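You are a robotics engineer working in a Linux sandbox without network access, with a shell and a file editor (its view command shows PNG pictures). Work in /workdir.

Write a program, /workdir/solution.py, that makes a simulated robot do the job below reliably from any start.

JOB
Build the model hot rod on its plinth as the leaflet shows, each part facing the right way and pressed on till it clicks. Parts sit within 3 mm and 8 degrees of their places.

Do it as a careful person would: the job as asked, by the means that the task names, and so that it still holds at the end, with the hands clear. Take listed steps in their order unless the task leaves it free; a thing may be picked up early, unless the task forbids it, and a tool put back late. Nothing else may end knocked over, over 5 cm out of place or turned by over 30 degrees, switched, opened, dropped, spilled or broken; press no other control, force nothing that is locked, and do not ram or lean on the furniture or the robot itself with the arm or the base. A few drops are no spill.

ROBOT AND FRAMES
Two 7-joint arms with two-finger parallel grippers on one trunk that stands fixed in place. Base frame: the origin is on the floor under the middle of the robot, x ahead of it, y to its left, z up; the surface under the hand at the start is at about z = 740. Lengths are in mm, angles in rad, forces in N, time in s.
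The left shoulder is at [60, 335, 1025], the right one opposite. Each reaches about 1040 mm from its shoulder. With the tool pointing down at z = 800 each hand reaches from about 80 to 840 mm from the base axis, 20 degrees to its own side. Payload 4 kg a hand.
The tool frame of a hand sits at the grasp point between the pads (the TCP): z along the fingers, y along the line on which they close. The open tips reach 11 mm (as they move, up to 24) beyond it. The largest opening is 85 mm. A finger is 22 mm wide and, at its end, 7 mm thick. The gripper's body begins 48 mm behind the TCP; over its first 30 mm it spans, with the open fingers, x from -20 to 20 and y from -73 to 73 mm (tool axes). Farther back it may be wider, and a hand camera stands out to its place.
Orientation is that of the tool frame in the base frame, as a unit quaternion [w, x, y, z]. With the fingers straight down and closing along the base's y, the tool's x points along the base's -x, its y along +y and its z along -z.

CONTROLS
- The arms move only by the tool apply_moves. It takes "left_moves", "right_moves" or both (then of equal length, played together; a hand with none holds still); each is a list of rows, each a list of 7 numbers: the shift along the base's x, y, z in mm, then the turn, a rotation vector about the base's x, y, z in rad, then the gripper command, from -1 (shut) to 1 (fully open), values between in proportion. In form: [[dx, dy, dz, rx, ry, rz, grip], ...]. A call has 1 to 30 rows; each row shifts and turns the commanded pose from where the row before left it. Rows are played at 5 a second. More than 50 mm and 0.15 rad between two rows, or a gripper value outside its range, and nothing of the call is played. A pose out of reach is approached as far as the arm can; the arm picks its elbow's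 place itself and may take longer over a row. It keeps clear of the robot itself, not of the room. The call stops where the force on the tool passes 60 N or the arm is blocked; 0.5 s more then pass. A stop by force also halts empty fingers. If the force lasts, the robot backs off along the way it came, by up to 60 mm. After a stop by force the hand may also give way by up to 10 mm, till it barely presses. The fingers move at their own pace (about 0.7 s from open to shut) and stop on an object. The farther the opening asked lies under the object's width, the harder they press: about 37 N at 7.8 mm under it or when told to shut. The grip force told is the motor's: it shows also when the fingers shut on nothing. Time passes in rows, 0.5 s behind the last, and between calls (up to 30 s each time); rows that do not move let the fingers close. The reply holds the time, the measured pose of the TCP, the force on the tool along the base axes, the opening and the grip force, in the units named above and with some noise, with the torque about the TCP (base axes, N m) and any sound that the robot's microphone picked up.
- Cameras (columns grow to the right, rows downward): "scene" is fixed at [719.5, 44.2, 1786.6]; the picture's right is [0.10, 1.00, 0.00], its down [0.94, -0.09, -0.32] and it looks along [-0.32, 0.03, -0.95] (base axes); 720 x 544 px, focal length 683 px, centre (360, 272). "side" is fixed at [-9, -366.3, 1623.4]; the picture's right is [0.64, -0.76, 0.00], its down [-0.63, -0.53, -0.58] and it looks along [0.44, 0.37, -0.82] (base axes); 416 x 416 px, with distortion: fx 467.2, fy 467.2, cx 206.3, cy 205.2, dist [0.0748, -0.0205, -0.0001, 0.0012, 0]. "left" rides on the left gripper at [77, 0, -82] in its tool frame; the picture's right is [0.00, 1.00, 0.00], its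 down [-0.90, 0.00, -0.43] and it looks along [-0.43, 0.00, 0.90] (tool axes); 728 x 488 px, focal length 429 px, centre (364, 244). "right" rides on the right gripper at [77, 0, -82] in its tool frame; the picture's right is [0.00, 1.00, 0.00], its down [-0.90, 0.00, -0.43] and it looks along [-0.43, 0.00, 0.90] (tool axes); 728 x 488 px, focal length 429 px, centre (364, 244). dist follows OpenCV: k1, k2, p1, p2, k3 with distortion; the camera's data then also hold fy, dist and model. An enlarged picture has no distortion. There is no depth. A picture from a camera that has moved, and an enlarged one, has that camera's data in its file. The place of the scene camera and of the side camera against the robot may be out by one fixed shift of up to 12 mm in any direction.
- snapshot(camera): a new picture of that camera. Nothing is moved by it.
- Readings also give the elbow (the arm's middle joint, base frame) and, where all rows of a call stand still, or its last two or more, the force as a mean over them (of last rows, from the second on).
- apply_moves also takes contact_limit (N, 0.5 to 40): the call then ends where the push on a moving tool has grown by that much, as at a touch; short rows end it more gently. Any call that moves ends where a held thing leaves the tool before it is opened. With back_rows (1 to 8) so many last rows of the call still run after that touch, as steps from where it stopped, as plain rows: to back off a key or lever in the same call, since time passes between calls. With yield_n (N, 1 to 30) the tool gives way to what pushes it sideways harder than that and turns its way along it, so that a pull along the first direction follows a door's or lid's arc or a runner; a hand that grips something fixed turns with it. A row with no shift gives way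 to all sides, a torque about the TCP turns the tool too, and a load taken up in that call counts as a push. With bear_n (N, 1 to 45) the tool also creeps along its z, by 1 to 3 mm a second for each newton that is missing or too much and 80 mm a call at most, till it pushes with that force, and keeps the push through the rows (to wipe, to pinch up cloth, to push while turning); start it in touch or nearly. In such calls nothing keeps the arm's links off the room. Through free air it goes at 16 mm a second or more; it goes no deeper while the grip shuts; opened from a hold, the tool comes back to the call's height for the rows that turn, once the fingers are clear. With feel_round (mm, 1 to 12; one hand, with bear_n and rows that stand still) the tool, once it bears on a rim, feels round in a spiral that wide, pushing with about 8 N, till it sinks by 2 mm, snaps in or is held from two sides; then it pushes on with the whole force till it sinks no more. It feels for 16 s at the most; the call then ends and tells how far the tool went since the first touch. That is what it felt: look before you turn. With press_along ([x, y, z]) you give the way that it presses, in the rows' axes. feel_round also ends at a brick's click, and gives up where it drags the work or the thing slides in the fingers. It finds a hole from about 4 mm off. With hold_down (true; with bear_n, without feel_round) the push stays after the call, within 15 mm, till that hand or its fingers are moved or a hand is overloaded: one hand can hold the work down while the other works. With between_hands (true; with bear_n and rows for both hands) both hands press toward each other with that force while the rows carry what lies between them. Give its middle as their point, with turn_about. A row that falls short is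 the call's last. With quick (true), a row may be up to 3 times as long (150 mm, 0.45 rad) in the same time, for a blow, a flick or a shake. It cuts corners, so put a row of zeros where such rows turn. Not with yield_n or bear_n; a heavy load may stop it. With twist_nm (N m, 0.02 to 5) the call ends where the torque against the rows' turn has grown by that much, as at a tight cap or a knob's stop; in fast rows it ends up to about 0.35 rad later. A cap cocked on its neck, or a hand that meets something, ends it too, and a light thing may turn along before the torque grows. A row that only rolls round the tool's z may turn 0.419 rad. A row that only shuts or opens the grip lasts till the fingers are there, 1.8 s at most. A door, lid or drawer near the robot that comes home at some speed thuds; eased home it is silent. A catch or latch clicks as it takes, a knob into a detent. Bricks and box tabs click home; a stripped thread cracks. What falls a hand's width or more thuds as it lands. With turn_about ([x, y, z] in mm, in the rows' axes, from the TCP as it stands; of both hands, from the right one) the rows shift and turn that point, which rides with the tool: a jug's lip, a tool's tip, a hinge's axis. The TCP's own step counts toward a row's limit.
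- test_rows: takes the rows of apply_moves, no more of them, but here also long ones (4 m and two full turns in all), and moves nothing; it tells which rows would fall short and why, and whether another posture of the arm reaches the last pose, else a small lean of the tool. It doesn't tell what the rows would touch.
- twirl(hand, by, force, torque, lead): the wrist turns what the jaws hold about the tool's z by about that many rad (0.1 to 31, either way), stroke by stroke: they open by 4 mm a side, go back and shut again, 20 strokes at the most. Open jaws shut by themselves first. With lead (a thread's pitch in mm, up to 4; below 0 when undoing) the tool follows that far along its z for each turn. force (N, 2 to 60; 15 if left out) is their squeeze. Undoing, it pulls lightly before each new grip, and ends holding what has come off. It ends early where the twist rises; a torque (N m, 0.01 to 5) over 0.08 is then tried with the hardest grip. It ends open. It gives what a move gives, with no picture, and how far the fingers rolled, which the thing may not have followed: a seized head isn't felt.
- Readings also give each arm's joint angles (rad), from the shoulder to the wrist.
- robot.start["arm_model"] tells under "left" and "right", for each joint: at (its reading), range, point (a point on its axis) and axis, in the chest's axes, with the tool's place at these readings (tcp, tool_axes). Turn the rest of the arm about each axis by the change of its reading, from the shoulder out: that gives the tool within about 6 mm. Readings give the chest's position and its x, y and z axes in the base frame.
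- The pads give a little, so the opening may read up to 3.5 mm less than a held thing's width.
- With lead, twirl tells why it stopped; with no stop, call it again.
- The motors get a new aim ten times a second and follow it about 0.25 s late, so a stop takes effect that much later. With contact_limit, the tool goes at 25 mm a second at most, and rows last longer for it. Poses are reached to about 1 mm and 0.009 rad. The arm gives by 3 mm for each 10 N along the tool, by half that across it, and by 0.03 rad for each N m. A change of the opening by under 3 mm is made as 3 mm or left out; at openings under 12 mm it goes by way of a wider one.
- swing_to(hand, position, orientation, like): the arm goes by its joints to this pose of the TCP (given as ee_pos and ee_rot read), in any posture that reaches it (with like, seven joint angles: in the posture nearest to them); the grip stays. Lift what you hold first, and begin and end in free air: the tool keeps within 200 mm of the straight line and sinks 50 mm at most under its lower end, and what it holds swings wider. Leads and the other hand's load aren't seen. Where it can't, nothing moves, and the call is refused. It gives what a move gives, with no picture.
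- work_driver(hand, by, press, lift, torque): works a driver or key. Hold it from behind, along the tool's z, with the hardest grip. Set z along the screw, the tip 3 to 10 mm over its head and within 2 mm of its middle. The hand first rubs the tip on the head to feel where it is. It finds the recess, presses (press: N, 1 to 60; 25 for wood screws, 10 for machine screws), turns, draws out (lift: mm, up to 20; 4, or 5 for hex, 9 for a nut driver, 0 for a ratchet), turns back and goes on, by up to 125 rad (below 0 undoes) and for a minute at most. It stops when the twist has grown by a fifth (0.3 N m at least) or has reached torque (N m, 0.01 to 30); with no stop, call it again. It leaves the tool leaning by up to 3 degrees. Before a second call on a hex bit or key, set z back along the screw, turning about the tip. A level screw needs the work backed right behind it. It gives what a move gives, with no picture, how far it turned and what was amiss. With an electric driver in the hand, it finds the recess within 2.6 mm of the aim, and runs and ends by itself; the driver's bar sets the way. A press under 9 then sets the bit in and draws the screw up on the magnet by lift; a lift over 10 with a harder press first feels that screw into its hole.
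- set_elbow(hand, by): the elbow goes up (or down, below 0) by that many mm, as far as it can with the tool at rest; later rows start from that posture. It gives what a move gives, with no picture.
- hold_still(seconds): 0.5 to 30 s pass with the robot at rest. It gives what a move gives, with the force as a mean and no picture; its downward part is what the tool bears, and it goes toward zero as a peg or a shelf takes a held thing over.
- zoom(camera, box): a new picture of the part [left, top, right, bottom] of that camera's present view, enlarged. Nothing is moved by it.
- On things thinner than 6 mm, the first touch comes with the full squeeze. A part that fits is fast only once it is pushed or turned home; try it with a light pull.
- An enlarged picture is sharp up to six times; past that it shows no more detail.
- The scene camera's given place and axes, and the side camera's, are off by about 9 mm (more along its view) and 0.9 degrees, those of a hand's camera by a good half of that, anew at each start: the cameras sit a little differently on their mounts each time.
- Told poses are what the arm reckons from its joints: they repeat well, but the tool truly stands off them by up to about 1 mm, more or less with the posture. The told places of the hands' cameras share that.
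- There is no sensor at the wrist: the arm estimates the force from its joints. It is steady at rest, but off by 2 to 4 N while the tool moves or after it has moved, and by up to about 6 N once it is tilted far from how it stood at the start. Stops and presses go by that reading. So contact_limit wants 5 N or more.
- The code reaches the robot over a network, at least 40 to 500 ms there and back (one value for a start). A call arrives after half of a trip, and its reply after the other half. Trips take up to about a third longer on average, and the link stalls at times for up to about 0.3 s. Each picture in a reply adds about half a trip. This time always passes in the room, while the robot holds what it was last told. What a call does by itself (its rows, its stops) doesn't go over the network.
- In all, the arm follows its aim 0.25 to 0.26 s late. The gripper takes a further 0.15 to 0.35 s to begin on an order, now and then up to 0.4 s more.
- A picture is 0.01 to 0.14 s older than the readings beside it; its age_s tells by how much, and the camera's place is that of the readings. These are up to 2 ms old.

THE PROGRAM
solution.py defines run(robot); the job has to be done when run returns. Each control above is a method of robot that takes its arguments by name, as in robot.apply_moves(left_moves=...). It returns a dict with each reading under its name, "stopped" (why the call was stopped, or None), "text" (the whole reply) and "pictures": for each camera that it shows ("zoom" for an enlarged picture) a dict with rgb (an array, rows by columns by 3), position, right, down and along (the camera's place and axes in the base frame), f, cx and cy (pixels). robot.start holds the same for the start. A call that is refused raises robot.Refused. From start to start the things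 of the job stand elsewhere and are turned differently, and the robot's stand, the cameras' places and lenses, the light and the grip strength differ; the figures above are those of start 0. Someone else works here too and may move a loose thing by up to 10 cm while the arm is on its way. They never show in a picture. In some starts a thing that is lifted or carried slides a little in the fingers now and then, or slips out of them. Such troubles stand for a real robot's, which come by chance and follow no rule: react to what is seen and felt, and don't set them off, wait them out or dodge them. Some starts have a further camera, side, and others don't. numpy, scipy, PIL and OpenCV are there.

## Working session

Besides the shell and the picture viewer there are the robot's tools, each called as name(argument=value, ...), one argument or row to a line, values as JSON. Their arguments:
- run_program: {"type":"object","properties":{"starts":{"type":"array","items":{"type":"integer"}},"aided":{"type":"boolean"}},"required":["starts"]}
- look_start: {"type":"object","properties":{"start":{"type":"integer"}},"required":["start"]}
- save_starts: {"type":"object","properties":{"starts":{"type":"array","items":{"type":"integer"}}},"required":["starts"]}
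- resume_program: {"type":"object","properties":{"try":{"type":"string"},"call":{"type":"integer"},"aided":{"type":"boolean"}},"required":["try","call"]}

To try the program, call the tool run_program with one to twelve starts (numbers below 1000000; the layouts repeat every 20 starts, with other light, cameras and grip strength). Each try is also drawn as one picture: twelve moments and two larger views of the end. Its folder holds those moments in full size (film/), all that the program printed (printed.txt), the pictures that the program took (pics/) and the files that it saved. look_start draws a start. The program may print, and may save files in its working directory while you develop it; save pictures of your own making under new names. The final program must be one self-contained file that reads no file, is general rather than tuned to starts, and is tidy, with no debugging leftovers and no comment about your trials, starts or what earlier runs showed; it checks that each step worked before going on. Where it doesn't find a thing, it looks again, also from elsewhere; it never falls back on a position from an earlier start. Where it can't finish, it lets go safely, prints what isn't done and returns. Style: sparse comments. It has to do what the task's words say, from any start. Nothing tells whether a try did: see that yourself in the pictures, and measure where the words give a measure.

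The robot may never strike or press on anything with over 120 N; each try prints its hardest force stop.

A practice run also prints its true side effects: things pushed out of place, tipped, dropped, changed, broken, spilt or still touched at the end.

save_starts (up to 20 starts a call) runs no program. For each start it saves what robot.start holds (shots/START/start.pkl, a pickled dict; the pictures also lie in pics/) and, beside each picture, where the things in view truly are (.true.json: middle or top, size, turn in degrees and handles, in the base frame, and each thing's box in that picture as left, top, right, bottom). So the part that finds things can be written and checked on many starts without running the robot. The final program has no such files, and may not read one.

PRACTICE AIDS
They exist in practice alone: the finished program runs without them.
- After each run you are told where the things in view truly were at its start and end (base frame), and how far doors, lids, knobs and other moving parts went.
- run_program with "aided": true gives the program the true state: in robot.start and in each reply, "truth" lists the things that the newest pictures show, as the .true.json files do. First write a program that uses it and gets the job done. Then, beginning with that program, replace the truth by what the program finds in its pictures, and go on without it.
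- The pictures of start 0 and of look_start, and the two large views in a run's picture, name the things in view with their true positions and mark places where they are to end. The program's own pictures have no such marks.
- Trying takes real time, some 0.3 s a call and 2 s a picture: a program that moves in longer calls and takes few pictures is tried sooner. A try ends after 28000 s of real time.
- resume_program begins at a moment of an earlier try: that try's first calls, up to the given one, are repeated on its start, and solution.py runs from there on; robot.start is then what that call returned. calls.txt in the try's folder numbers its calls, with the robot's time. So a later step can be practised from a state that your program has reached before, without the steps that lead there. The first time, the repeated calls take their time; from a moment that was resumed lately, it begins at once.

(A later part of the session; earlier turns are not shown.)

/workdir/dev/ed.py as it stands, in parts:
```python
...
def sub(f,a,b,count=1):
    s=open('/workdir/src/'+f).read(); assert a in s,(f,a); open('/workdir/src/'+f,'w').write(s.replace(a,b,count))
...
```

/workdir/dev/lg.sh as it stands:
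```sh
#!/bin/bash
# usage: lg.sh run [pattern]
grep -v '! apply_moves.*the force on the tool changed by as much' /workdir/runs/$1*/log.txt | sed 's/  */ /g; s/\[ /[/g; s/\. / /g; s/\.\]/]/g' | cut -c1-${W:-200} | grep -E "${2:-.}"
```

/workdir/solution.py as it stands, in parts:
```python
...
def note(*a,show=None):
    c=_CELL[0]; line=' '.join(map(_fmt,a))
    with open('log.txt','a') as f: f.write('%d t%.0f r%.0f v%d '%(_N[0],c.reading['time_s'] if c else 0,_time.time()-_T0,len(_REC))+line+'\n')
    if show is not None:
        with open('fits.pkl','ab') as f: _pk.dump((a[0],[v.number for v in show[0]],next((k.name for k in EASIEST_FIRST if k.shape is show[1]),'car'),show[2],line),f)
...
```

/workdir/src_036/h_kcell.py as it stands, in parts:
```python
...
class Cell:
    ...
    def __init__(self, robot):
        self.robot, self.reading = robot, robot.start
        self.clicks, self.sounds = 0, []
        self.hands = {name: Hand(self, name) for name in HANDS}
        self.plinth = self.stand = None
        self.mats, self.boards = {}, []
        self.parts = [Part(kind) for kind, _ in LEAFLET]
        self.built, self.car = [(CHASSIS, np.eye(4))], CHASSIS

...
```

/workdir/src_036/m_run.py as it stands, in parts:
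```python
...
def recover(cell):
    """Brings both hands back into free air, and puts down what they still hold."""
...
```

```bash
cd /workdir; cat src/k_work.py src/l_mount.py src/m_run.py
```

```text
# ---------------------------------------------------------------- handling the parts

def examine(cell, hand, part):
    """Looks at the part from two places over the coming grasp."""
    hover, views = hand.T, []
    for side in (1, -1):
        hand.move(hand.above([hover @ pose((-15, 40 * side, 0))])[0])
        views.append(hand.look(part.centre, part.kind.shape.radius + 14))
    if not recognise(cell, views, part):
        raise Trouble(f'the {part.kind.name} is not where it was')


def take(cell, hand, builder, part, place, aside):
    """Picks the part up for the builder to put on; gives the way to let it go on the table, or None if it can go on."""
    hand.other.park()
    builder.other.park()
    part.routes, looked = Routes(cell, builder, part, place), None
    for _ in range(4):
        tool, width, release = plan_pick(cell, hand, part, aside or builder is not hand)
        if looked is not None and np.less(gap(looked, tool), (25, 0.3)).all():
            break
        hand.travel(hand.access(tool[None], along_tool(tool))[0][0])
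        hand.command = 85
        examine(cell, hand, part)
        looked = tool
    else:
        raise Trouble(f'the pictures of the {part.kind.name} disagree')
    near = shifted(tool, 0.7 * along_tool(tool))
    part.fumbles.append(tool)
    hand.command = min(max(width + SPARE, 15), 85)
    hand.glide(hand.above([shifted(tool, along_tool(tool))])[0])
    hand.glide(near, touch=10)
    hand.move(near)
    hand.glide(tool, touch=8)
    hold = inverse(hand.T) @ part.T
    hand.set_opening(0)
    note('grip', hand.opening, width, cell.reading[hand.name + '_grip_force'], hand.force)
    part.sure = False
    if not max(width - 5.5, 1.5) < hand.opening < width + 3:
        hand.set_opening(min(max(width, hand.opening) + SPARE, 85))
        raise Trouble(f'the {part.kind.name} is not in the grip')
    part.last_seen, part.T, builder.effort = part.centre, None, builder.effort + 1
    hand.held, hand.hold, hand.width, part.presses, part.fumbles = part, hold, width, 0, []
    hand.glide(shifted(hand.T, 25 * Z))
    hand.glide(hand.above([hand.T])[0])
    return release


def check_hold(cell, hand):
    """Finds how the part sits in the fingers now, and gives the view that shows it."""
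    kind, T = hand.held.kind, hand.T @ hand.hold
    if hand.is_empty:
        raise Trouble(f'the {kind.name} has slipped out')
    view = hand.look(apply(T, kind.shape.centre), kind.shape.radius + 10)
    views = [view.behind([(cell.car, cell.plinth)])]
    ray = np.r_[unit(apply(T, kind.shape.centre) - view.eye), 0, 0, 0]
    found = [T] + [fit(views, kind.shape, T, (5, 2, 1, 0.6), springs(2.5, angle) + 30 * np.outer(ray, ray), starts=60)
                   for angle in (0.04, 0.2)]
    found.append(fit(views, kind.shape, T, (10, 5, 2, 1, 0.6), springs((12, 4, 12), 0.5, hand.T[:3, :3]), starts=90))
    qualities = np.array([judge(views, kind.shape, guess)[1] for guess in found])
    best = (qualities - (0, 0.03, 0.07, 0.13)).argmax()
    note('hold', qualities, best, (found[best][:3, 3] - T[:3, 3]) @ hand.T[:3, :3],
         np.degrees(turn_vector(found[best][:3, :3] @ T[:3, :3].T)) @ hand.T[:3, :3], show=(views, kind.shape, found[best]))
    if qualities[best] < 0.33:
        raise Unclear(f'the {kind.name} is not to be made out in the grip')
    hand.hold = inverse(hand.T) @ found[best]
    return view


def let_go(hand, T, width=0.0, spare=SPARE - 1):
    """Opens the fingers, clear of a thing of that width, and leaves the part at T."""
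    part = hand.held
    hand.set_opening(max(hand.opening, hand.width, width) + spare)
    hand.held, part.T, part.last_seen = None, T, apply(T, part.kind.shape.centre)
    hand.withdraw()


def choose_spot(cell, hand, release):
    """A spot for the held part, to lie in the way given if its hold allows that, or at last just as it hangs."""
    part, grasps, grip = hand.held, hand.held.kind.grasps, inverse(hand.hold)
    costs = np.array([floor_cost((T @ grip)[None], hand.width - 1, -0.8)[0] + cost + part.routes.to_go[rest] - 8 * (k == release)
                      for k, (rest, T, cost) in enumerate(grasps.releases)])
    hanging = resting(part.kind.shape, DOWN @ hand.hold[:3, :3])
    hanging[2, 3] += max(tip_reach(hand.width) + 2 - (hanging @ grip)[2, 3], 0)
    ways = [grasps.releases[k][:2] for k in np.argsort(costs)[:np.isfinite(costs).sum()]]
    for rest, T in ways + [(np.argmax([T[2, :3] @ hanging[2, :3] for T in grasps.rests]), hanging)]:
        if spot := find_spot(cell, hand, part, grip, hand.width, rest, T):
            return rest, T, *spot
    raise NoWay(f'no place for the {part.kind.name}')


def put_down(cell, hand, release=None):
    part = hand.held
    for _ in range(3):
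        rest, T, spot, posture = choose_spot(cell, hand, release)
        planned = spot @ T @ inverse(hand.hold)
        hand.travel(posture)
        part.sure = False
        with suppress(Unclear):
            check_hold(cell, hand)
            part.sure = True
        tool = spot @ T @ inverse(hand.hold)
        if np.less(gap(tool, planned), (2, 0.06)).all():
            break
    hand.move(shifted(tool, (6 if part.sure else 30) * Z), contact_limit=10)
    part.sure &= hand.feed(shifted(tool, -2 * Z), -Z, hand.force, 3) < 6
    let_go(hand, spot @ part.kind.grasps.rests[rest], release_width(part, inverse(hand.hold), hand.width, rest, T))
    part.rests.append(rest)


def drag_free(cell, hand, part):
    """Draws a part that is hemmed in toward more room, under the shut fingers' tips."""
    spots, others = apply(part.T, part.kind.shape.spots), cell.things(part)
    walls = [(shape, inverse(T)) for shape, T in others if T[2, 3] + shape.radius > spots[:, 2].min()
             and (shape not in (MAT, RACK) or spots[:, 2].min() < TABLE + BOARD / 2)]
    home = cell.mats[hand.name][:3, 3]

    def room(way):
        swept = np.vstack([spots[::5] + share * way + 3 * Z for share in (0.3, 0.65, 1)])
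        apart = np.min([shape.distance(apply(back, swept)) for shape, back in walls], 0)
        return np.where(apart < 0, 10 * apart, np.minimum(apart, 30)).mean() - 0.03 * np.linalg.norm(part.centre + way - home)

    way = max((turn(a * Z) @ X * 30 for a in np.arange(16) * np.pi / 8), key=room)
    top = spots[(spots[:, 2] - 0.7 * np.linalg.norm((spots - part.centre)[:, :2], axis=1)).argmax()]
    options = [(8 * lean ** 2, T) for T, lean in fingertip_poses(cell, top, (0.25, 0.5))]
    hand.other.park()
    tool, postures = plan_press(hand, options, -Z, others)
    note('drag', part.kind.name, way)
    hand.set_opening(0)
    hand.travel(postures[0])
    hand.move(shifted(tool, 15 * Z), contact_limit=10)
    hand.feed(shifted(tool, -4 * Z), -Z, hand.force, 5)
    hand.shift(way, step=3.0, contact_limit=15)
    part.T, part.sure = shifted(part.T, 0.8 * (hand.T[:3, 3] - tool[:3, 3]) * (1, 1, 0)), False
    hand.withdraw()
    look_closely(cell, hand, part)


# ---------------------------------------------------------------- putting the parts on

ENTRY = 9.0
AIMS = 1.6 * np.array([(0, 0), (-1, 0), (1, 0), (0, 1), (0, -1), (-2, 0), (2, 0)])


def seat_pose(cell, hand, place, out=0.0):
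    """The tool's pose at which the held part stands so far out from its place."""
    return cell.plinth @ place @ pose(out * Z) @ hand.held.kind.lean @ inverse(hand.hold)


def sight(cell, hand):
    """Takes the hold and the car's pose afresh from where the hand is; tells whether the car is there."""
    return refit_car(cell, [view.behind(hand.load) for view in (check_hold(cell, hand), hand.look(settle=False))])


def bring_over(cell, hand, place):
    """Carries the held part over its place; gives the postures that the arm will need from there."""
    kind = hand.held.kind
    hand.other.park()
    for _ in range(4):
        seat = seat_pose(cell, hand, place)
        high, low, strain = hand.access(seat[None], (kind.depth + ENTRY) * (cell.plinth @ place)[:3, 2])
        if not np.isfinite(strain[0]):
            raise NoWay(f'the place of the {kind.name} is out of reach')
        hand.travel(high[0])
        if not sight(cell, hand):
            search_for_car(cell, hand)
        elif np.less(gap(seat, seat_pose(cell, hand, place)), (5, 0.1)).all():
            return np.linspace(high[0], low[0], 3)
    raise Trouble('the car does not stay in its place')


def is_on_peg(cell, hand, place):
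    """Whether the held part is seen to be well down its peg or axle."""
    try:
        seen = sight(cell, hand)
    except Unclear:
        return False
    off = inverse(cell.plinth @ place) @ hand.T @ hand.hold
    note('on peg?', off[:3, 3], np.degrees(np.arccos(off[2, 2])))
    return seen and np.hypot(*off[:2, 3]) < 2.2 and off[2, 3] < 4 and off[2, 2] > np.cos(0.17)


def wiggle(hand, way, advance):
    """Goes along the way in a small spiral, so that the socket finds the peg."""
    t, u = np.linspace(0, 1, 31)[:, None], across(way)
    circles = np.cos(6 * np.pi * t) * u + np.sin(6 * np.pi * t) * np.cross(way, u)
    path = advance * t * way + 2.1 * np.minimum(0.35 + t, 12 * np.minimum(t, 1 - t)).clip(0, 1) * circles
    hand.play([hand.rows(step)[0] for step in np.diff(path, axis=0)])


def engage(cell, hand, place, aim, stops):
    """Slides the held part onto its peg or axle and presses it as far as the grip allows; tells whether it is on.

    stops gathers how far short of its place the part has stuck."""
    kind = hand.held.kind
    seat, way = seat_pose(cell, hand, place), -(cell.plinth @ place)[:3, 2]
    if tightest(seat, hand.width, cell.things(), SNUG)[0] < 0.3:
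        raise Trouble(f'the fingers have no room to put the {kind.name} on')
    sideways = frame(way, seat[:3, 1])[:, :2]
    seat = shifted(seat, sideways @ (aim + seat[:3, :3] @ hand.bias @ sideways))
    for out in (5, 2):
        hand.move(shifted(seat, -(kind.depth + out) * way))
    note('off', aim, hand.bias, hand.T[:3, 3] - seat[:3, 3] + (kind.depth + 2) * way, hand.force, 'tilt', np.degrees(tilt_of(seat)))
    unloaded, clicks = hand.force, cell.clicks
    for advance, entered in ((5.0, 2.9), (0.0, 3.5)):
        wiggle(hand, way, advance)
        stops.append(hand.feed(seat, way, unloaded, 8))
        if stops[-1] < max(entered, kind.depth - 4, max(stops) - 2.3) or cell.clicks > clicks:
            break
    else:
        note('MISSED', kind.name)
        return False
    press(cell, hand, way, unloaded, 30)
    if cell.clicks <= clicks and not is_on_peg(cell, hand, place):
        return False
    hand.bias = np.clip(hand.bias + 0.6 * sideways @ aim @ seat[:3, :3], -1.5, 1.5)  # the next part is aimed likewise
    return True


def press(cell, hand, way, unloaded, most):
    """Pushes harder step by step till there is a click or the push grows no more, then eases off."""
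    pushes, wanted = [], min(cell.clicks + 1, len(cell.built))
    while len(pushes) < 14 and cell.clicks < wanted:
        hand.shift(2.2 * way, step=0.75)
        pushes.append((unloaded - hand.force) @ way)
        if pushes[-1] > most or (len(pushes) > 3 and pushes[-1] - pushes[-3] < 1.5):
            break
    note('press', np.array(pushes), hand.force, hand.opening)
    hand.shift(-max((unloaded - hand.force) @ way - 4, 0) / STIFFNESS * way, step=2.0)


def touch(hand, tool, way, slack=5.0):
    """Sets the shut fingers lightly against the car; gives the force that the hand read before."""
    hand.glide(shifted(tool, -(slack + 7) * way), touch=10)
    hand.move(shifted(tool, -(slack + 3) * way))
    unloaded = hand.force
    if hand.feed(tool, way, unloaded, 5) > 6:
        raise Trouble(f'something is in the way of the {hand.name} hand')
    return unloaded


def hold_down(cell, worker, tool, postures):
    helper = worker.other
    tool, postures = plan_hold_down(cell, worker, tool, postures)
    helper.set_opening(0)
    helper.travel(postures[0])
    touch(helper, tool, -Z)
    helper.play(helper.rows(np.zeros(3), count=8), bear_n=38, press_along=[0, 0, -1], hold_down=True)
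    if helper.force[2] < 20:
        raise Trouble('the chassis is not held down')


def nearer_first(cell, y):
    return sorted(cell.hands.values(), key=lambda hand: -hand.side * y)


def hands_for(cell, part, place):
    """Both hands, first the one on the side where the part lies (a wheel: goes on), unless that has long tried in vain."""
    side = (cell.plinth @ place)[1, 2] if part.kind.round else part.centre[1] - cell.plinth[1, 3] / 2
    return sorted(nearer_first(cell, side), key=lambda hand: hand.effort // 12)


def press_home(cell, hand, kind, place):
    """Presses a part that sits on its peg with the shut fingers: their tips, or for a wheel their sides."""
    crown, way = apply(cell.plinth @ place, kind.crown), -(cell.plinth @ place)[:3, 2]
    if kind.round:
        beside = crown - 11 * way + (tip_reach(0) - 7) * Z
        options = [(2 * side, pose(beside, frame(-Z, side * np.cross(way, Z)))) for side in (1, -1)]
    else:
        options = [(8 * lean ** 2, T) for T, lean in fingertip_poses(cell, crown, (0.2, 0.4))]
    hand.other.park()
    tool, postures = plan_press(hand, options, way, cell.things())
    hand.set_opening(0)
    hand.travel(postures[0])
    if kind.round:
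        hold_down(cell, hand, tool, postures)
    press(cell, hand, way, touch(hand, tool, way, kind.depth), 36)
    hand.withdraw()
    hand.other.withdraw()


def mount(cell, hand, place):
    kind, hand.effort = hand.held.kind, hand.effort + 3
    postures, entry = bring_over(cell, hand, place), kind.depth + ENTRY
    if kind.round:
        hold_down(cell, hand, seat_pose(cell, hand, place), postures)
    hand.glide(hand.above([seat_pose(cell, hand, place, entry)])[0])
    hand.glide(seat_pose(cell, hand, place, entry), touch=10)
    hold, stops = hand.hold, []
    for aim in AIMS:
        if not sight(cell, hand):
            raise Trouble('the car is not to be made out')
        if not kind.same(hand.hold, hold, 8, 0.22):
            raise Trouble(f'the {kind.name} has turned in the grip')
        if engage(cell, hand, place, aim, stops):
            roomy = tightest(seat_pose(cell, hand, place), hand.width, cell.things())[0] > 0.5
            let_go(hand, cell.plinth @ place, spare=SPARE - 1 if roomy else SNUG)
            hand.other.withdraw()
            return
        out = (inverse(cell.plinth @ place) @ hand.T @ hand.hold)[2, 3]
        hand.shift(max(entry + 2 - out, 8) * (cell.plinth @ place)[:3, 2], step=4.0)
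    raise Trouble(f'the {kind.name} does not go onto its peg')


def sits(cell, hand, part, place):
    """Whether this hand's camera shows the part in its place, or all but pressed into it."""
    kind = part.kind
    if not refit_car(cell, [hand.look().behind([(kind.shape, part.T)])]):
        search_for_car(cell, hand)
    part.T = cell.plinth @ place
    views = [hand.look(part.centre, kind.shape.radius + 15).behind(cell.fixtures())]
    T = fit(views, kind.shape, part.T, (3, 1.5, 0.8), springs(2, 0.1))
    note('sits', kind.name, cell.has_clicked, judge(views, kind.shape, T)[1], inverse(part.T) @ T, show=(views, kind.shape, T))
    return judge(views, kind.shape, T)[1] > 0.3 and kind.same(T, part.T, 2.5, 0.09)


def rides_peg(cell, part, place):
    """Whether a loose part has its socket over the peg or axle of this place."""
    out = (inverse(cell.plinth @ place) @ part.T)[2, 3]
    return out < part.kind.depth - 1 and part.kind.same(part.T, cell.plinth @ place @ pose(out * Z), 4, 0.2)


def secure(cell, hand, part, place):
    """Sees to it that the part has clicked on, and that none has popped out again."""
    kind = part.kind
    earlier = sorted(LEAFLET[:len(cell.built) - 1], key=lambda step: gap(step[1], place)[0]) * ('pop' in cell.sounds)
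    own, in_place, pressed = [(kind, place)] * 2, sits(cell, hand, part, place), False
    for suspect in earlier + own if cell.sounds[-1:] == ['snap'] else own + earlier:
        if cell.has_clicked:
            break
        if not (in_place or (look_closely(cell, hand, part) and rides_peg(cell, part, place))):
            raise Trouble(f'the {kind.name} is not on its peg')
        part.presses += 1
        for hand in hands_for(cell, Part(suspect[0], cell.plinth @ suspect[1]), suspect[1]):
            with suppress(NoWay):
                press_home(cell, hand, *suspect)
                in_place, pressed = sits(cell, hand, part, place), True
                break
    note('MOUNTED', kind.name, cell.has_clicked, in_place, cell.plinth[:2, 3])
    if not (cell.has_clicked or (in_place and pressed and part.presses > 3)):
        raise Trouble(f'the {kind.name} has not clicked on')
    cell.add_to_car(part, place)


# ---------------------------------------------------------------- the job

def take_any(cell, parts, aside=False):
    """Takes one of these parts with either hand; gives the hand and the way to let go, or None."""
    for (holder, builder), part in itertools.product(((0, 0), (1, 0), (1, 1)), parts):
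        place = next(place for kind, place in LEAFLET[len(cell.built) - 1:] if kind is part.kind)
        hands = hands_for(cell, part, place)
        try:
            return hands[holder], take(cell, hands[holder], hands[builder], part, place, aside)
        except NoWay as trouble:
            note('noway', trouble)
    return None


def make_room(cell, part):
    """Puts a close neighbour of the part aside, or else draws the part itself into the open."""
    near = cKDTree(apply(part.T, part.kind.shape.spots))
    gaps = {other: near.query(apply(other.T, other.kind.shape.spots))[0].min()
            for other in cell.parts if other.T is not None and other is not part}
    if taken := take_any(cell, sorted((other for other in gaps if gaps[other] < 18), key=gaps.get), aside=True):
        return put_down(cell, *taken)
    for hand in nearer_first(cell, part.centre[1] - cell.plinth[1, 3] / 2):
        with suppress(NoWay):
            return drag_free(cell, hand, part)
    part.T = None
    raise NoWay(f'no way to take the {part.kind.name}')


def advance(cell, kind, place):
    """Brings a part of this kind one move nearer to its place; tells whether it is on."""
    for part in cell.parts:
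        if part.T is None and not part.given_up:
            search_for(cell, part)
    parts = [part for part in cell.parts if part.kind is kind]
    if all(part.T is None for part in parts) and not search_for(cell, parts[0]):
        raise Lost(f'the {kind.name} is nowhere to be seen')
    parts = [part for part in parts if part.T is not None]
    for part in parts:
        if rides_peg(cell, part, place) and (part.presses < 4 or kind.round):
            hand = hands_for(cell, part, place)[0]
            look_over(hand, part.centre, 60, 220, count=1)
            secure(cell, hand, part, place)
            return True
    taken = take_any(cell, parts)
    if not taken:
        make_room(cell, parts[0])
        return False
    hand, release = taken
    if release is not None:
        put_down(cell, hand, release)
        return False
    part = hand.held
    mount(cell, hand, place)
    secure(cell, hand, part, place)
    return True


def recover(cell):
    """Brings both hands back into free air, and puts down what they still hold."""
    cell.call('hold_still', seconds=1.0)
    for hand in sorted(cell.hands.values(), key=lambda hand: not hand.held):
        if hand.held and hand.is_empty:
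            hand.held.last_seen, hand.held = hand.T[:3, 3], None
        hand.withdraw()
    for hand in cell.hands.values():
        if hand.held:
            hand.other.park()
            put_down(cell, hand)


def build(cell, kind, place):
    upset = False
    for hand in cell.hands.values():
        hand.effort = 0
    for _ in range(30):
        try:
            if upset:
                recover(cell)
                upset = False
            if advance(cell, kind, place):
                return
        except Lost:
            raise
        except (Trouble, cell.robot.Refused) as trouble:
            note('TROUBLE', trouble)
            upset = True
    raise Trouble(f'the {kind.name} could not be put on')


def leave(cell):
    """Lets go of what is still held, and takes both hands out of the way."""
    with suppress(Trouble, cell.robot.Refused):
        recover(cell)
    for hand in cell.hands.values():
        with suppress(Trouble, cell.robot.Refused):
            if hand.held:
                hand.shift((TABLE - hand.T[2, 3]) * Z, step=5.0, contact_limit=6)
                let_go(hand, hand.T @ hand.hold)
            hand.park()


def run(robot):
    cell = Cell(robot)
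    try:
        survey(cell)
        for kind, place in LEAFLET:
            build(cell, kind, place)
        print('The hot rod is built.')
    except (Trouble, robot.Refused) as trouble:
        print(f'Not done, because {trouble}. Still to go on:', ', '.join(part.kind.name for part in cell.parts))
    leave(cell)
```

```bash
cd /workdir; cat dev/dev.py dev/xr.py; cat mk.sh; python3 -c "
from PIL import Image
print(Image.open('runs/039_start217/film.png').size, Image.open('runs/039_start217/film/11_2121s.png').size)"; ls runs/039_start217/pics | tail -3; du -sh runs; df -h . | tail -1
```

```text
import pickle as _pk, time as _time, os as _os
_REC=[]; _IMS=[]; _T0=_time.time(); _CELL=[None]; _N=[0]
def _fmt(x):
    if isinstance(x,np.ndarray) and x.shape==(4,4): return str(x[:3,3].round(1))+str(np.degrees(turn_vector(x[:3,:3])).round(0))
    if isinstance(x,np.ndarray): return str(x.round(2) if x.size and abs(x).max()<3 else x.round(1))
    if isinstance(x,(list,tuple)): return '('+' '.join(map(_fmt,x))+')'
    if isinstance(x,(float,np.floating)): return '%.2f'%x
    return str(x)
def note(*a,show=None):
    c=_CELL[0]; line=' '.join(map(_fmt,a))
    with open('log.txt','a') as f: f.write('%d t%.0f r%.0f v%d '%(_N[0],c.reading['time_s'] if c else 0,_time.time()-_T0,len(_REC))+line+'\n')
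    if show is not None:
        with open('fits.pkl','ab') as f: _pk.dump((a[0],[v.number for v in show[0]],next((k.name for k in EASIEST_FIRST if k.shape is show[1]),'car'),show[2],line),f)
_look=Hand.look
def _rec_look(self,*a,**k):
    v=_look(self,*a,**k); R=v.told[:3,:3]; c=self.cell
    r=dict(tag='',hand=self.name,tool=v.tool,opening=self.opening,corr=self.correction.copy(),time=c.reading['time_s'],wood=self.wood,other=(self.other.T,self.other.opening),
        held=(self.held.kind.name if self.held else None,self.hold),plinth=c.plinth,built=len(c.built),
        pic=dict(rgb=cv2.imencode('.jpg',v.rgb[...,::-1],[1,95])[1],position=v.told[:3,3],right=R[:,0],down=R[:,1],along=R[:,2],f=v.f,cx=v.middle[0]+.5,cy=v.middle[1]+.5))
    with open('views.pkl','ab') as f: _pk.dump(r,f)
    v.number=len(_REC); _REC.append(0)
    return v
Hand.look=_rec_look
class _Counting:
    def __init__(s,r,start=None): s._r=r; s.start=start or r.start; s.Refused=r.Refused
    def __getattr__(s,n):
        f=getattr(s._r,n)
        def g(**k):
            _N[0]+=1
            r=f(**k)
            if r.get('stopped') or r.get('heard'): note('   !',n,str(r.get('stopped'))[:150],r.get('heard') or '')
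            return r
        return g
def _state(c):
    st={k:v for k,v in c.robot.start.items() if k!='pictures'}
    st['pictures']={h:dict(c.robot.start['pictures'][h],rgb=np.zeros_like(c.robot.start['pictures'][h]['rgb'])) for h in HANDS}
    return dict(start=st,n=_N[0],plinth=c.plinth,stand=c.stand,mats=c.mats,boards=[(s is MAT,T) for s,T in c.boards],built=len(c.built),
        parts=[(EASIEST_FIRST.index(p.kind),p.T,p.last_seen,p.sure) for p in c.parts],
        hands={n:(h.correction,h.wood,h.command,c.parts.index(h.held) if h.held else None,h.hold,getattr(h,'width',0)) for n,h in c.hands.items()},reading={k:v for k,v in c.reading.items() if k!='pictures'})
def checkpoint(c,name):
    _pk.dump(_state(c),open(f'state_{name}.pkl','wb')); note('== checkpoint',name)
def restore(robot,path):
    S=_pk.load(open(path,'rb')); now=robot.start
    c=Cell(_Counting(robot,S['start'])); c.reading=now or S['reading']; _N[0]=S['n']; _CELL[0]=c
    c.plinth,c.stand,c.mats=S['plinth'],S['stand'],S['mats']; c.boards=[(MAT if m else RACK,T) for m,T in S['boards']]
    c.built+=[(k.shape,T) for k,T in LEAFLET[:S['built']-1]]; c.car=Assembly(c.built); c.parts=[]; c.clicks=S['built']-1
    for k,T,seen,sure in S['parts']:
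        p=Part(EASIEST_FIRST[k]); p.T,p.last_seen,p.sure=T,seen,sure; c.parts.append(p)
    for n,(corr,wood,cmd,held,hold,w) in S['hands'].items():
        h=c.hands[n]; h.correction,h.wood,h.command,h.hold,h.width=corr,wood,cmd,hold,w; h.held=None if held is None else c.parts[held]
    return c
def fresh(robot):
    c=_CELL[0]=Cell(_Counting(robot)); return c

_travel=Hand.travel
def _tr(self,goal):
    if self.held:
        q=self.q; P=[]
        for g in self.route(goal): P.append(self.arm.forward(np.linspace(q,g,9))[0][:,:3,3]); q=g
        P=np.vstack(P); note('carry',len(P)//9,(P.min(0)-self.cell.plinth[:3,3]).round(),(P.max(0)-self.cell.plinth[:3,3]).round())
    _travel(self,goal)
Hand.travel=_tr

FROM=None
_run,_survey,_build,_Cell=run,survey,build,Cell
def survey(c):
    if not FROM: _survey(c); checkpoint(c,'m0'); print('unseen',[p.kind.name for p in c.parts if p.T is None])
def build(c,kind,place):
    n=next(i for i,s in enumerate(LEAFLET) if s[1] is place)
    if n>=len(c.built)-1: _build(c,kind,place); checkpoint(c,'m%d'%(n+1))
def run(robot):
    global Cell
    c=restore(robot,FROM) if FROM else fresh(robot)
    Cell=lambda r:c
    _run(robot)
#!/bin/bash
# usage: mk.sh [extra files]
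cat /workdir/src/*.py /workdir/dev/dev.py $@ > /workdir/solution.py
python3 -m py_compile /workdir/solution.py
(1280, 1000) (640, 400)
995_zoom.png
996_right.json
996_right.png
11G	runs
/dev/vda        252G   13G   69G  16% /
```

View /workdir/runs/039_start258/film.png

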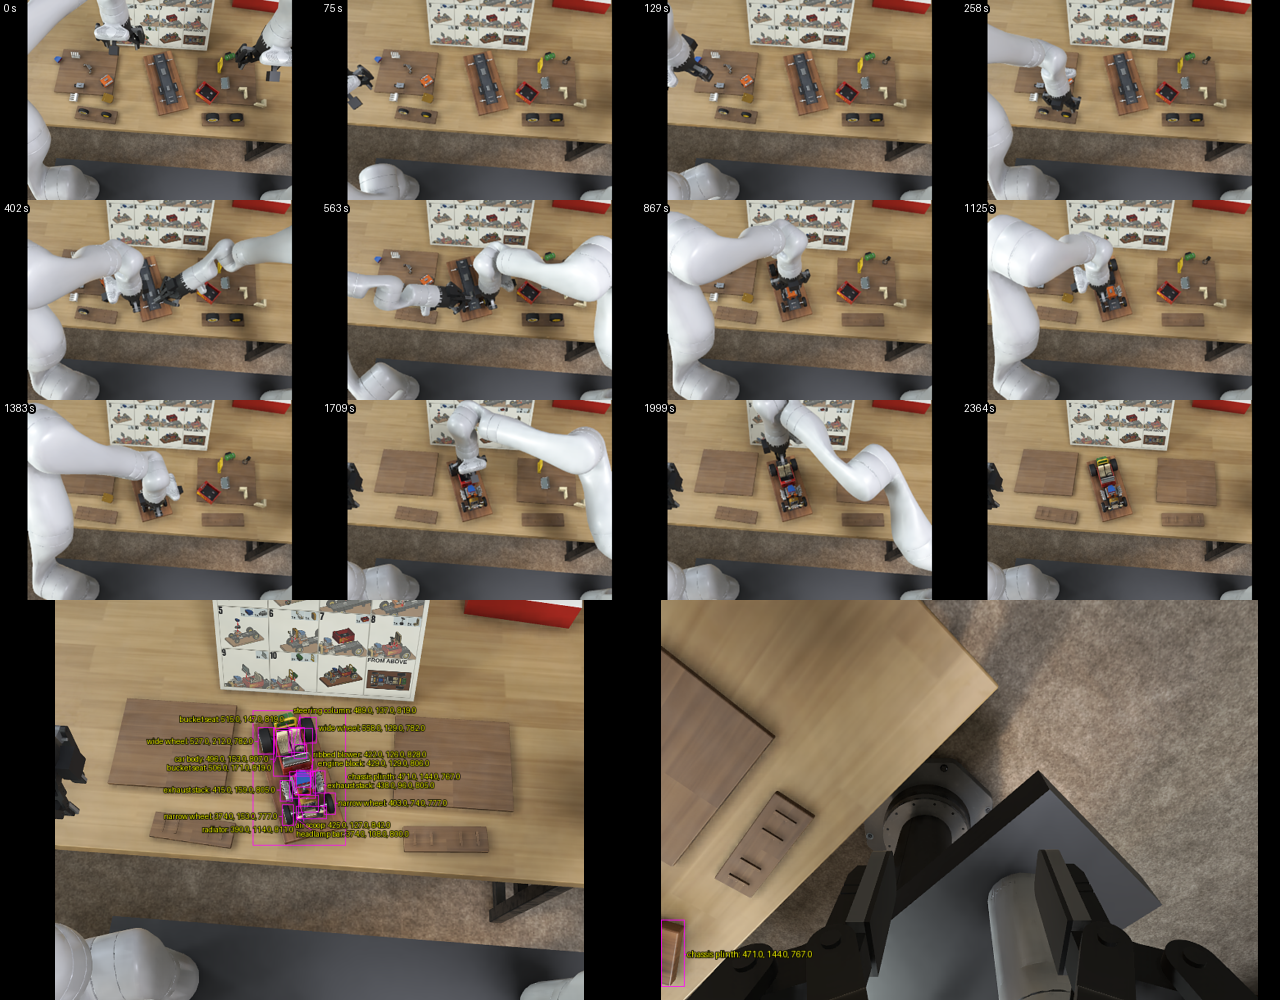

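```bash
cd /workdir; W=190 dev/lg.sh 039_start258 | awk '/checkpoint m0/{f=1} f{print} /checkpoint m4/{exit}' | grep -v -E 'carry|examine|off ' | cut -c1-190 | head -90
```

```text
117 t217 r228 v22 == checkpoint m0
118 t243 r238 v22 plan narrow wheel left 9.16 up [1 0 -0] tilt 7.53 w 39.90 room 12.00 None
125 t252 r243 v24 plan narrow wheel left 8.94 up [1 0 0] tilt 7.49 w 39.90 room 12.00 None
130 t262 r247 v24 grip 39.20 39.90 35.80 [1.4 -1.5 0.2]
136 t274 r258 v25 hold [0.51 0.83 0.83 0.89] 1 [0.16 0.54 0.11] [0.01 0.35 0.03]
137 t274 r259 v26 car 0.49 (0.49 0.46 0.44) [0.36 0.33 0.09] [0.02 0.02 0.08]
137 t274 r260 v26 press plan 2.33 0.67 45.86
143 t288 r271 v26 fed -0.55 [0.73 0.64 -0.55] [1.9 -0.7 2 ]
144 t290 r273 v26 TROUBLE the chassis is not held down
154 t305 r289 v27 hold [0.82 0.85 0.85 0.9 ] 1 [-0.07 -0.1 -0.1 ] [-0.01 0.21 -0.13]
156 t312 r295 v27 fed 1.44 [0.11 -0.18 1.44] [0.1 -0.9 4.1]
159 t316 r298 v27 plan narrow wheel left 7.84 up [1 -0 0] tilt 0.00 w 39.90 room 12.00 None
166 t324 r303 v29 plan narrow wheel left 7.82 up [1 -0 -0] tilt 0.05 w 39.90 room 12.00 None
171 t334 r308 v29 grip 39.20 39.90 35.40 [1.2 -1.6 -0.5]
178 t341 r315 v30 hold [0.38 0.99 0.99 1 ] 1 [-0.24 0.99 -0.23] [0 0.17 0.07]
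179 t341 r315 v31 car 0.12 (0.10 0.12 0.12) [-6.1 1.7 -0.1] [-0.02 -0.02 0.83]
201 t389 r366 v35 hold [0.58 0.96 0.96 0.97] 1 [0.33 -0.13 0.29] [0 0.13 -0.01]
202 t389 r367 v36 car 0.48 (0.48 0.45 0.42) [-0.14 0.64 -0.13] [0.08 0.03 0.03]
202 t389 r367 v36 press plan 2.42 0.77 45.82
208 t402 r376 v36 fed -1.43 [0.06 -0.42 -1.43] [3.3 -1.4 2.6]
213 t410 r383 v37 hold [0.92 0.98 0.98 0.98] 1 [-0.04 0.14 -0.06] [0 -0.28 0.06]
214 t410 r385 v38 car 0.42 (0.42 0.38 0.35) [-0.04 -1.87 0.38] [0.02 0.03 0.16]
221 t425 r398 v38 fed 3.44 [-1.3 3.2 -0.1] [-1.5 10.6 -0.4]
223 t426 r400 v38 ! apply_moves None snap
223 t427 r400 v38 press [13.9 15.3] [-3.5 15.2 0.9] 39.20
232 t438 r405 v39 car 0.50 (0.50) [-0.21 1.47 -0.09] [-0.05 -0 -0.13]
234 t440 r406 v40 sits narrow wheel True 0.99 [0 0.2 0 ][-0 -0 -0]
234 t440 r406 v40 MOUNTED narrow wheel True True [470.5 145.2]
234 t440 r406 v40 == checkpoint m1
235 t443 r407 v40 noway no way to take the narrow wheel
237 t448 r409 v40 plan narrow wheel left 21.54 up [1 0 0] tilt 15.15 w 39.90 room 12.00 [1 0 0]
244 t458 r414 v42 plan narrow wheel left 21.44 up [1 0 -0] tilt 14.92 w 39.90 room 12.00 [1 0 0]
249 t468 r417 v42 grip 39.20 39.90 35.30 [1.2 -1.2 -0.5]
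256 t483 r426 v43 hold [0.54 0.93 0.93 0.93] 1 [-0.29 -0.18 -0.24] [0.01 -0.01 -0.03]
258 t490 r428 v43 fed 2.72 [-0.15 -1.02 2.72] [0.1 0.2 5.1]
263 t498 r431 v43 plan narrow wheel right 9.03 up [1 0 0] tilt 0.00 w 39.90 room 12.00 None
271 t510 r437 v45 plan narrow wheel right 8.81 up [1 0 0] tilt 0.04 w 39.90 room 12.00 None
276 t519 r439 v45 grip 39.20 39.90 35.30 [1.4 -0.1 -0.1]
282 t526 r443 v46 hold [0.36 0.79 0.79 0.8 ] 1 [-0.33 -0.73 -0.26] [0 0.11 0.04]
283 t526 r443 v47 car 0.55 (0.55) [0.48 0.08 0.04] [0.03 -0 -0.13]
283 t526 r444 v47 press plan 2.75 7.58 45.85
292 t545 r453 v47 fed -0.37 [0.64 0.55 -0.37] [0.5 -2.1 -0.6]
297 t553 r459 v48 hold [0.6 0.89 0.89 0.9 ] 1 [-0.12 0.51 -0.13] [-0 0.11 0.01]
298 t553 r459 v49 car 0.49 (0.49 0.42 0.39) [0.2 -0.23 -0.4 ] [0.03 -0.03 -0.4 ]
304 t568 r469 v49 fed 1.13 [0.53 -1.01 0.44] [-0.6 -8.9 1.5]
307 t571 r472 v49 ! apply_moves None snap
307 t572 r472 v49 press [10.6 12.7 16.1] [-1.2 -17.8 5.2] 39.20
316 t584 r478 v50 car 0.54 (0.54) [-0.25 0.37 0.45] [-0.04 0.02 0.44]
318 t585 r479 v51 sits narrow wheel True 1.01 [0 -0.1 0.2][-0 0 0]
318 t585 r479 v51 MOUNTED narrow wheel True True [470.8 145.6]
318 t585 r479 v51 == checkpoint m2
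320 t590 r482 v51 plan wide wheel left 6.31 up [1 0 -0] tilt 0.05 w 49.70 room 12.00 None
330 t611 r490 v53 plan wide wheel left 5.59 up [1 -0 0] tilt 0.02 w 49.70 room 12.00 None
335 t620 r493 v53 grip 48.80 49.70 35.60 [2.2 -0.9 -0.8]
342 t631 r498 v54 hold [0.24 0.76 0.78 0.93] 3 [1.73 -0.46 -0.44] [-1.45 0.03 0.26]
343 t631 r501 v55 car 0.50 (0.50) [0.28 0.14 -0.01] [0.01 0.03 0.07]
343 t631 r501 v55 press plan 2.68 1.64 45.83
349 t645 r507 v55 fed -1.45 [-0.08 0.16 -1.45] [0 -1.4 2.8]
354 t654 r513 v56 hold [0.33 0.93 0.92 0.95] 1 [0.58 0.75 0.45] [-0.02 0.13 -0 ]
355 t654 r514 v57 car 0.33 (0.32 0.30 0.33) [-0.33 -2.46 -0.19] [0.03 -0.03 0.05]
361 t669 r524 v57 fed 3.06 [-1.14 2.84 -0.18] [-1.1 7 0.6]
364 t672 r526 v57 ! apply_moves None snap
364 t673 r526 v57 press [11.3 14 16.4] [-5.1 14.4 2.6] 48.80
373 t684 r533 v58 car 0.52 (0.52) [0.11 2.25 0.1 ] [-0.08 -0.01 -0.06]
375 t686 r534 v59 sits wide wheel True 1.00 [0.2 -0.1 0.1][-0 0 -0]
375 t686 r534 v59 MOUNTED wide wheel True True [470.9 145.5]
375 t686 r534 v59 == checkpoint m3
376 t688 r535 v59 plan wide wheel right 5.30 up [1 0 0] tilt 0.05 w 49.70 room 12.00 None
384 t707 r542 v61 plan wide wheel right 4.93 up [1 0 0] tilt 0.23 w 49.70 room 12.00 None
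389 t716 r544 v61 grip 49.20 49.70 35.20 [-0.6 -0.2 0.3]
394 t732 r552 v62 hold [0.46 0.86 0.86 0.88] 1 [0.34 -0.73 0.25] [-0 -0.1 -0.06]
395 t732 r552 v63 car 0.48 (0.48 0.44 0.41) [-0.74 0.53 -0.16] [0.14 0.02 -0.3 ]
395 t732 r553 v63 press plan 6.64 1.10 45.76
400 t748 r559 v63 fed -0.37 [0.29 -0.34 -0.37] [1.9 -1.5 -1.4]
405 t757 r564 v64 hold [0.81 0.87 0.86 0.9 ] 1 [-0.04 -0.31 -0.07] [-0 0.11 -0.03]
406 t757 r565 v65 car 0.53 (0.53) [0.64 0.65 0.15] [-0.08 -0.03 0.01]
413 t774 r574 v65 fed 1.41 [1.19 -1.07 -0.36] [-1.1 -12.2 2.9]
416 t776 r576 v65 ! apply_moves None snap
416 t778 r576 v65 press [12.6 15.2 17.6] [-0.7 -20 4.3] 48.80
425 t789 r581 v66 car 0.50 (0.50) [-0.01 -0.65 0.08] [0.07 0.06 0.32]
427 t790 r582 v67 sits wide wheel True 1.02 [0.2 0.1 0.7][-0 0 -0]
427 t790 r582 v67 MOUNTED wide wheel True True [470.6 146 ]
427 t790 r582 v67 == checkpoint m4
```

```bash
cd /workdir; cat dev/ed.py; cat > /tmp/e1.py <<'EOF'
import sys; sys.path.insert(0,'/workdir/dev')
from ed import *
sub('h_kcell.py',"""        self.robot, self.reading = robot, robot.start
""","""        self.robot, self.reading = robot, robot.start
        self.mishaps = (Trouble, robot.Refused, ValueError, cv2.error)  # the last two: a fit that has nothing to go on
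""")
sub('m_run.py',"except (Trouble, cell.robot.Refused) as trouble:","except cell.mishaps as trouble:")
sub('m_run.py',"""    with suppress(Trouble, cell.robot.Refused):
        recover(cell)""","""    with suppress(*cell.mishaps):
        recover(cell)""")
sub('m_run.py',"with suppress(Trouble, cell.robot.Refused):","with suppress(*cell.mishaps):")
sub('m_run.py',"except (Trouble, robot.Refused) as trouble:","except cell.mishaps as trouble:")
sub('m_run.py',"note('TROUBLE', trouble)","note('TROUBLE', trouble, '' if isinstance(trouble, (Trouble, cell.robot.Refused)) else __import__('traceback').format_exc())")
EOF
python3 /tmp/e1.py; ./mk.sh dev/xr.py; grep -n mishaps solution.py
```

```text
import re
def sub(f,a,b,count=1):
    s=open('/workdir/src/'+f).read(); assert a in s,(f,a); open('/workdir/src/'+f,'w').write(s.replace(a,b,count))
def func(f,name,new):
    s=open('/workdir/src/'+f).read(); m=re.search(r'^def %s\(.*?(?=^\n\n\S|\Z)'%name,s,re.S|re.M); assert m,name
    open('/workdir/src/'+f,'w').write(s[:m.start()]+new.lstrip('\n')+s[m.end():] if new else s[:m.start()]+s[m.end()+2:])
1732:        self.mishaps = (Trouble, robot.Refused, ValueError, cv2.error)  # the last two: a fit that has nothing to go on
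2574:        except cell.mishaps as trouble:
2582:    with suppress(*cell.mishaps):
2585:        with suppress(*cell.mishaps):
2599:    except cell.mishaps as trouble:
```

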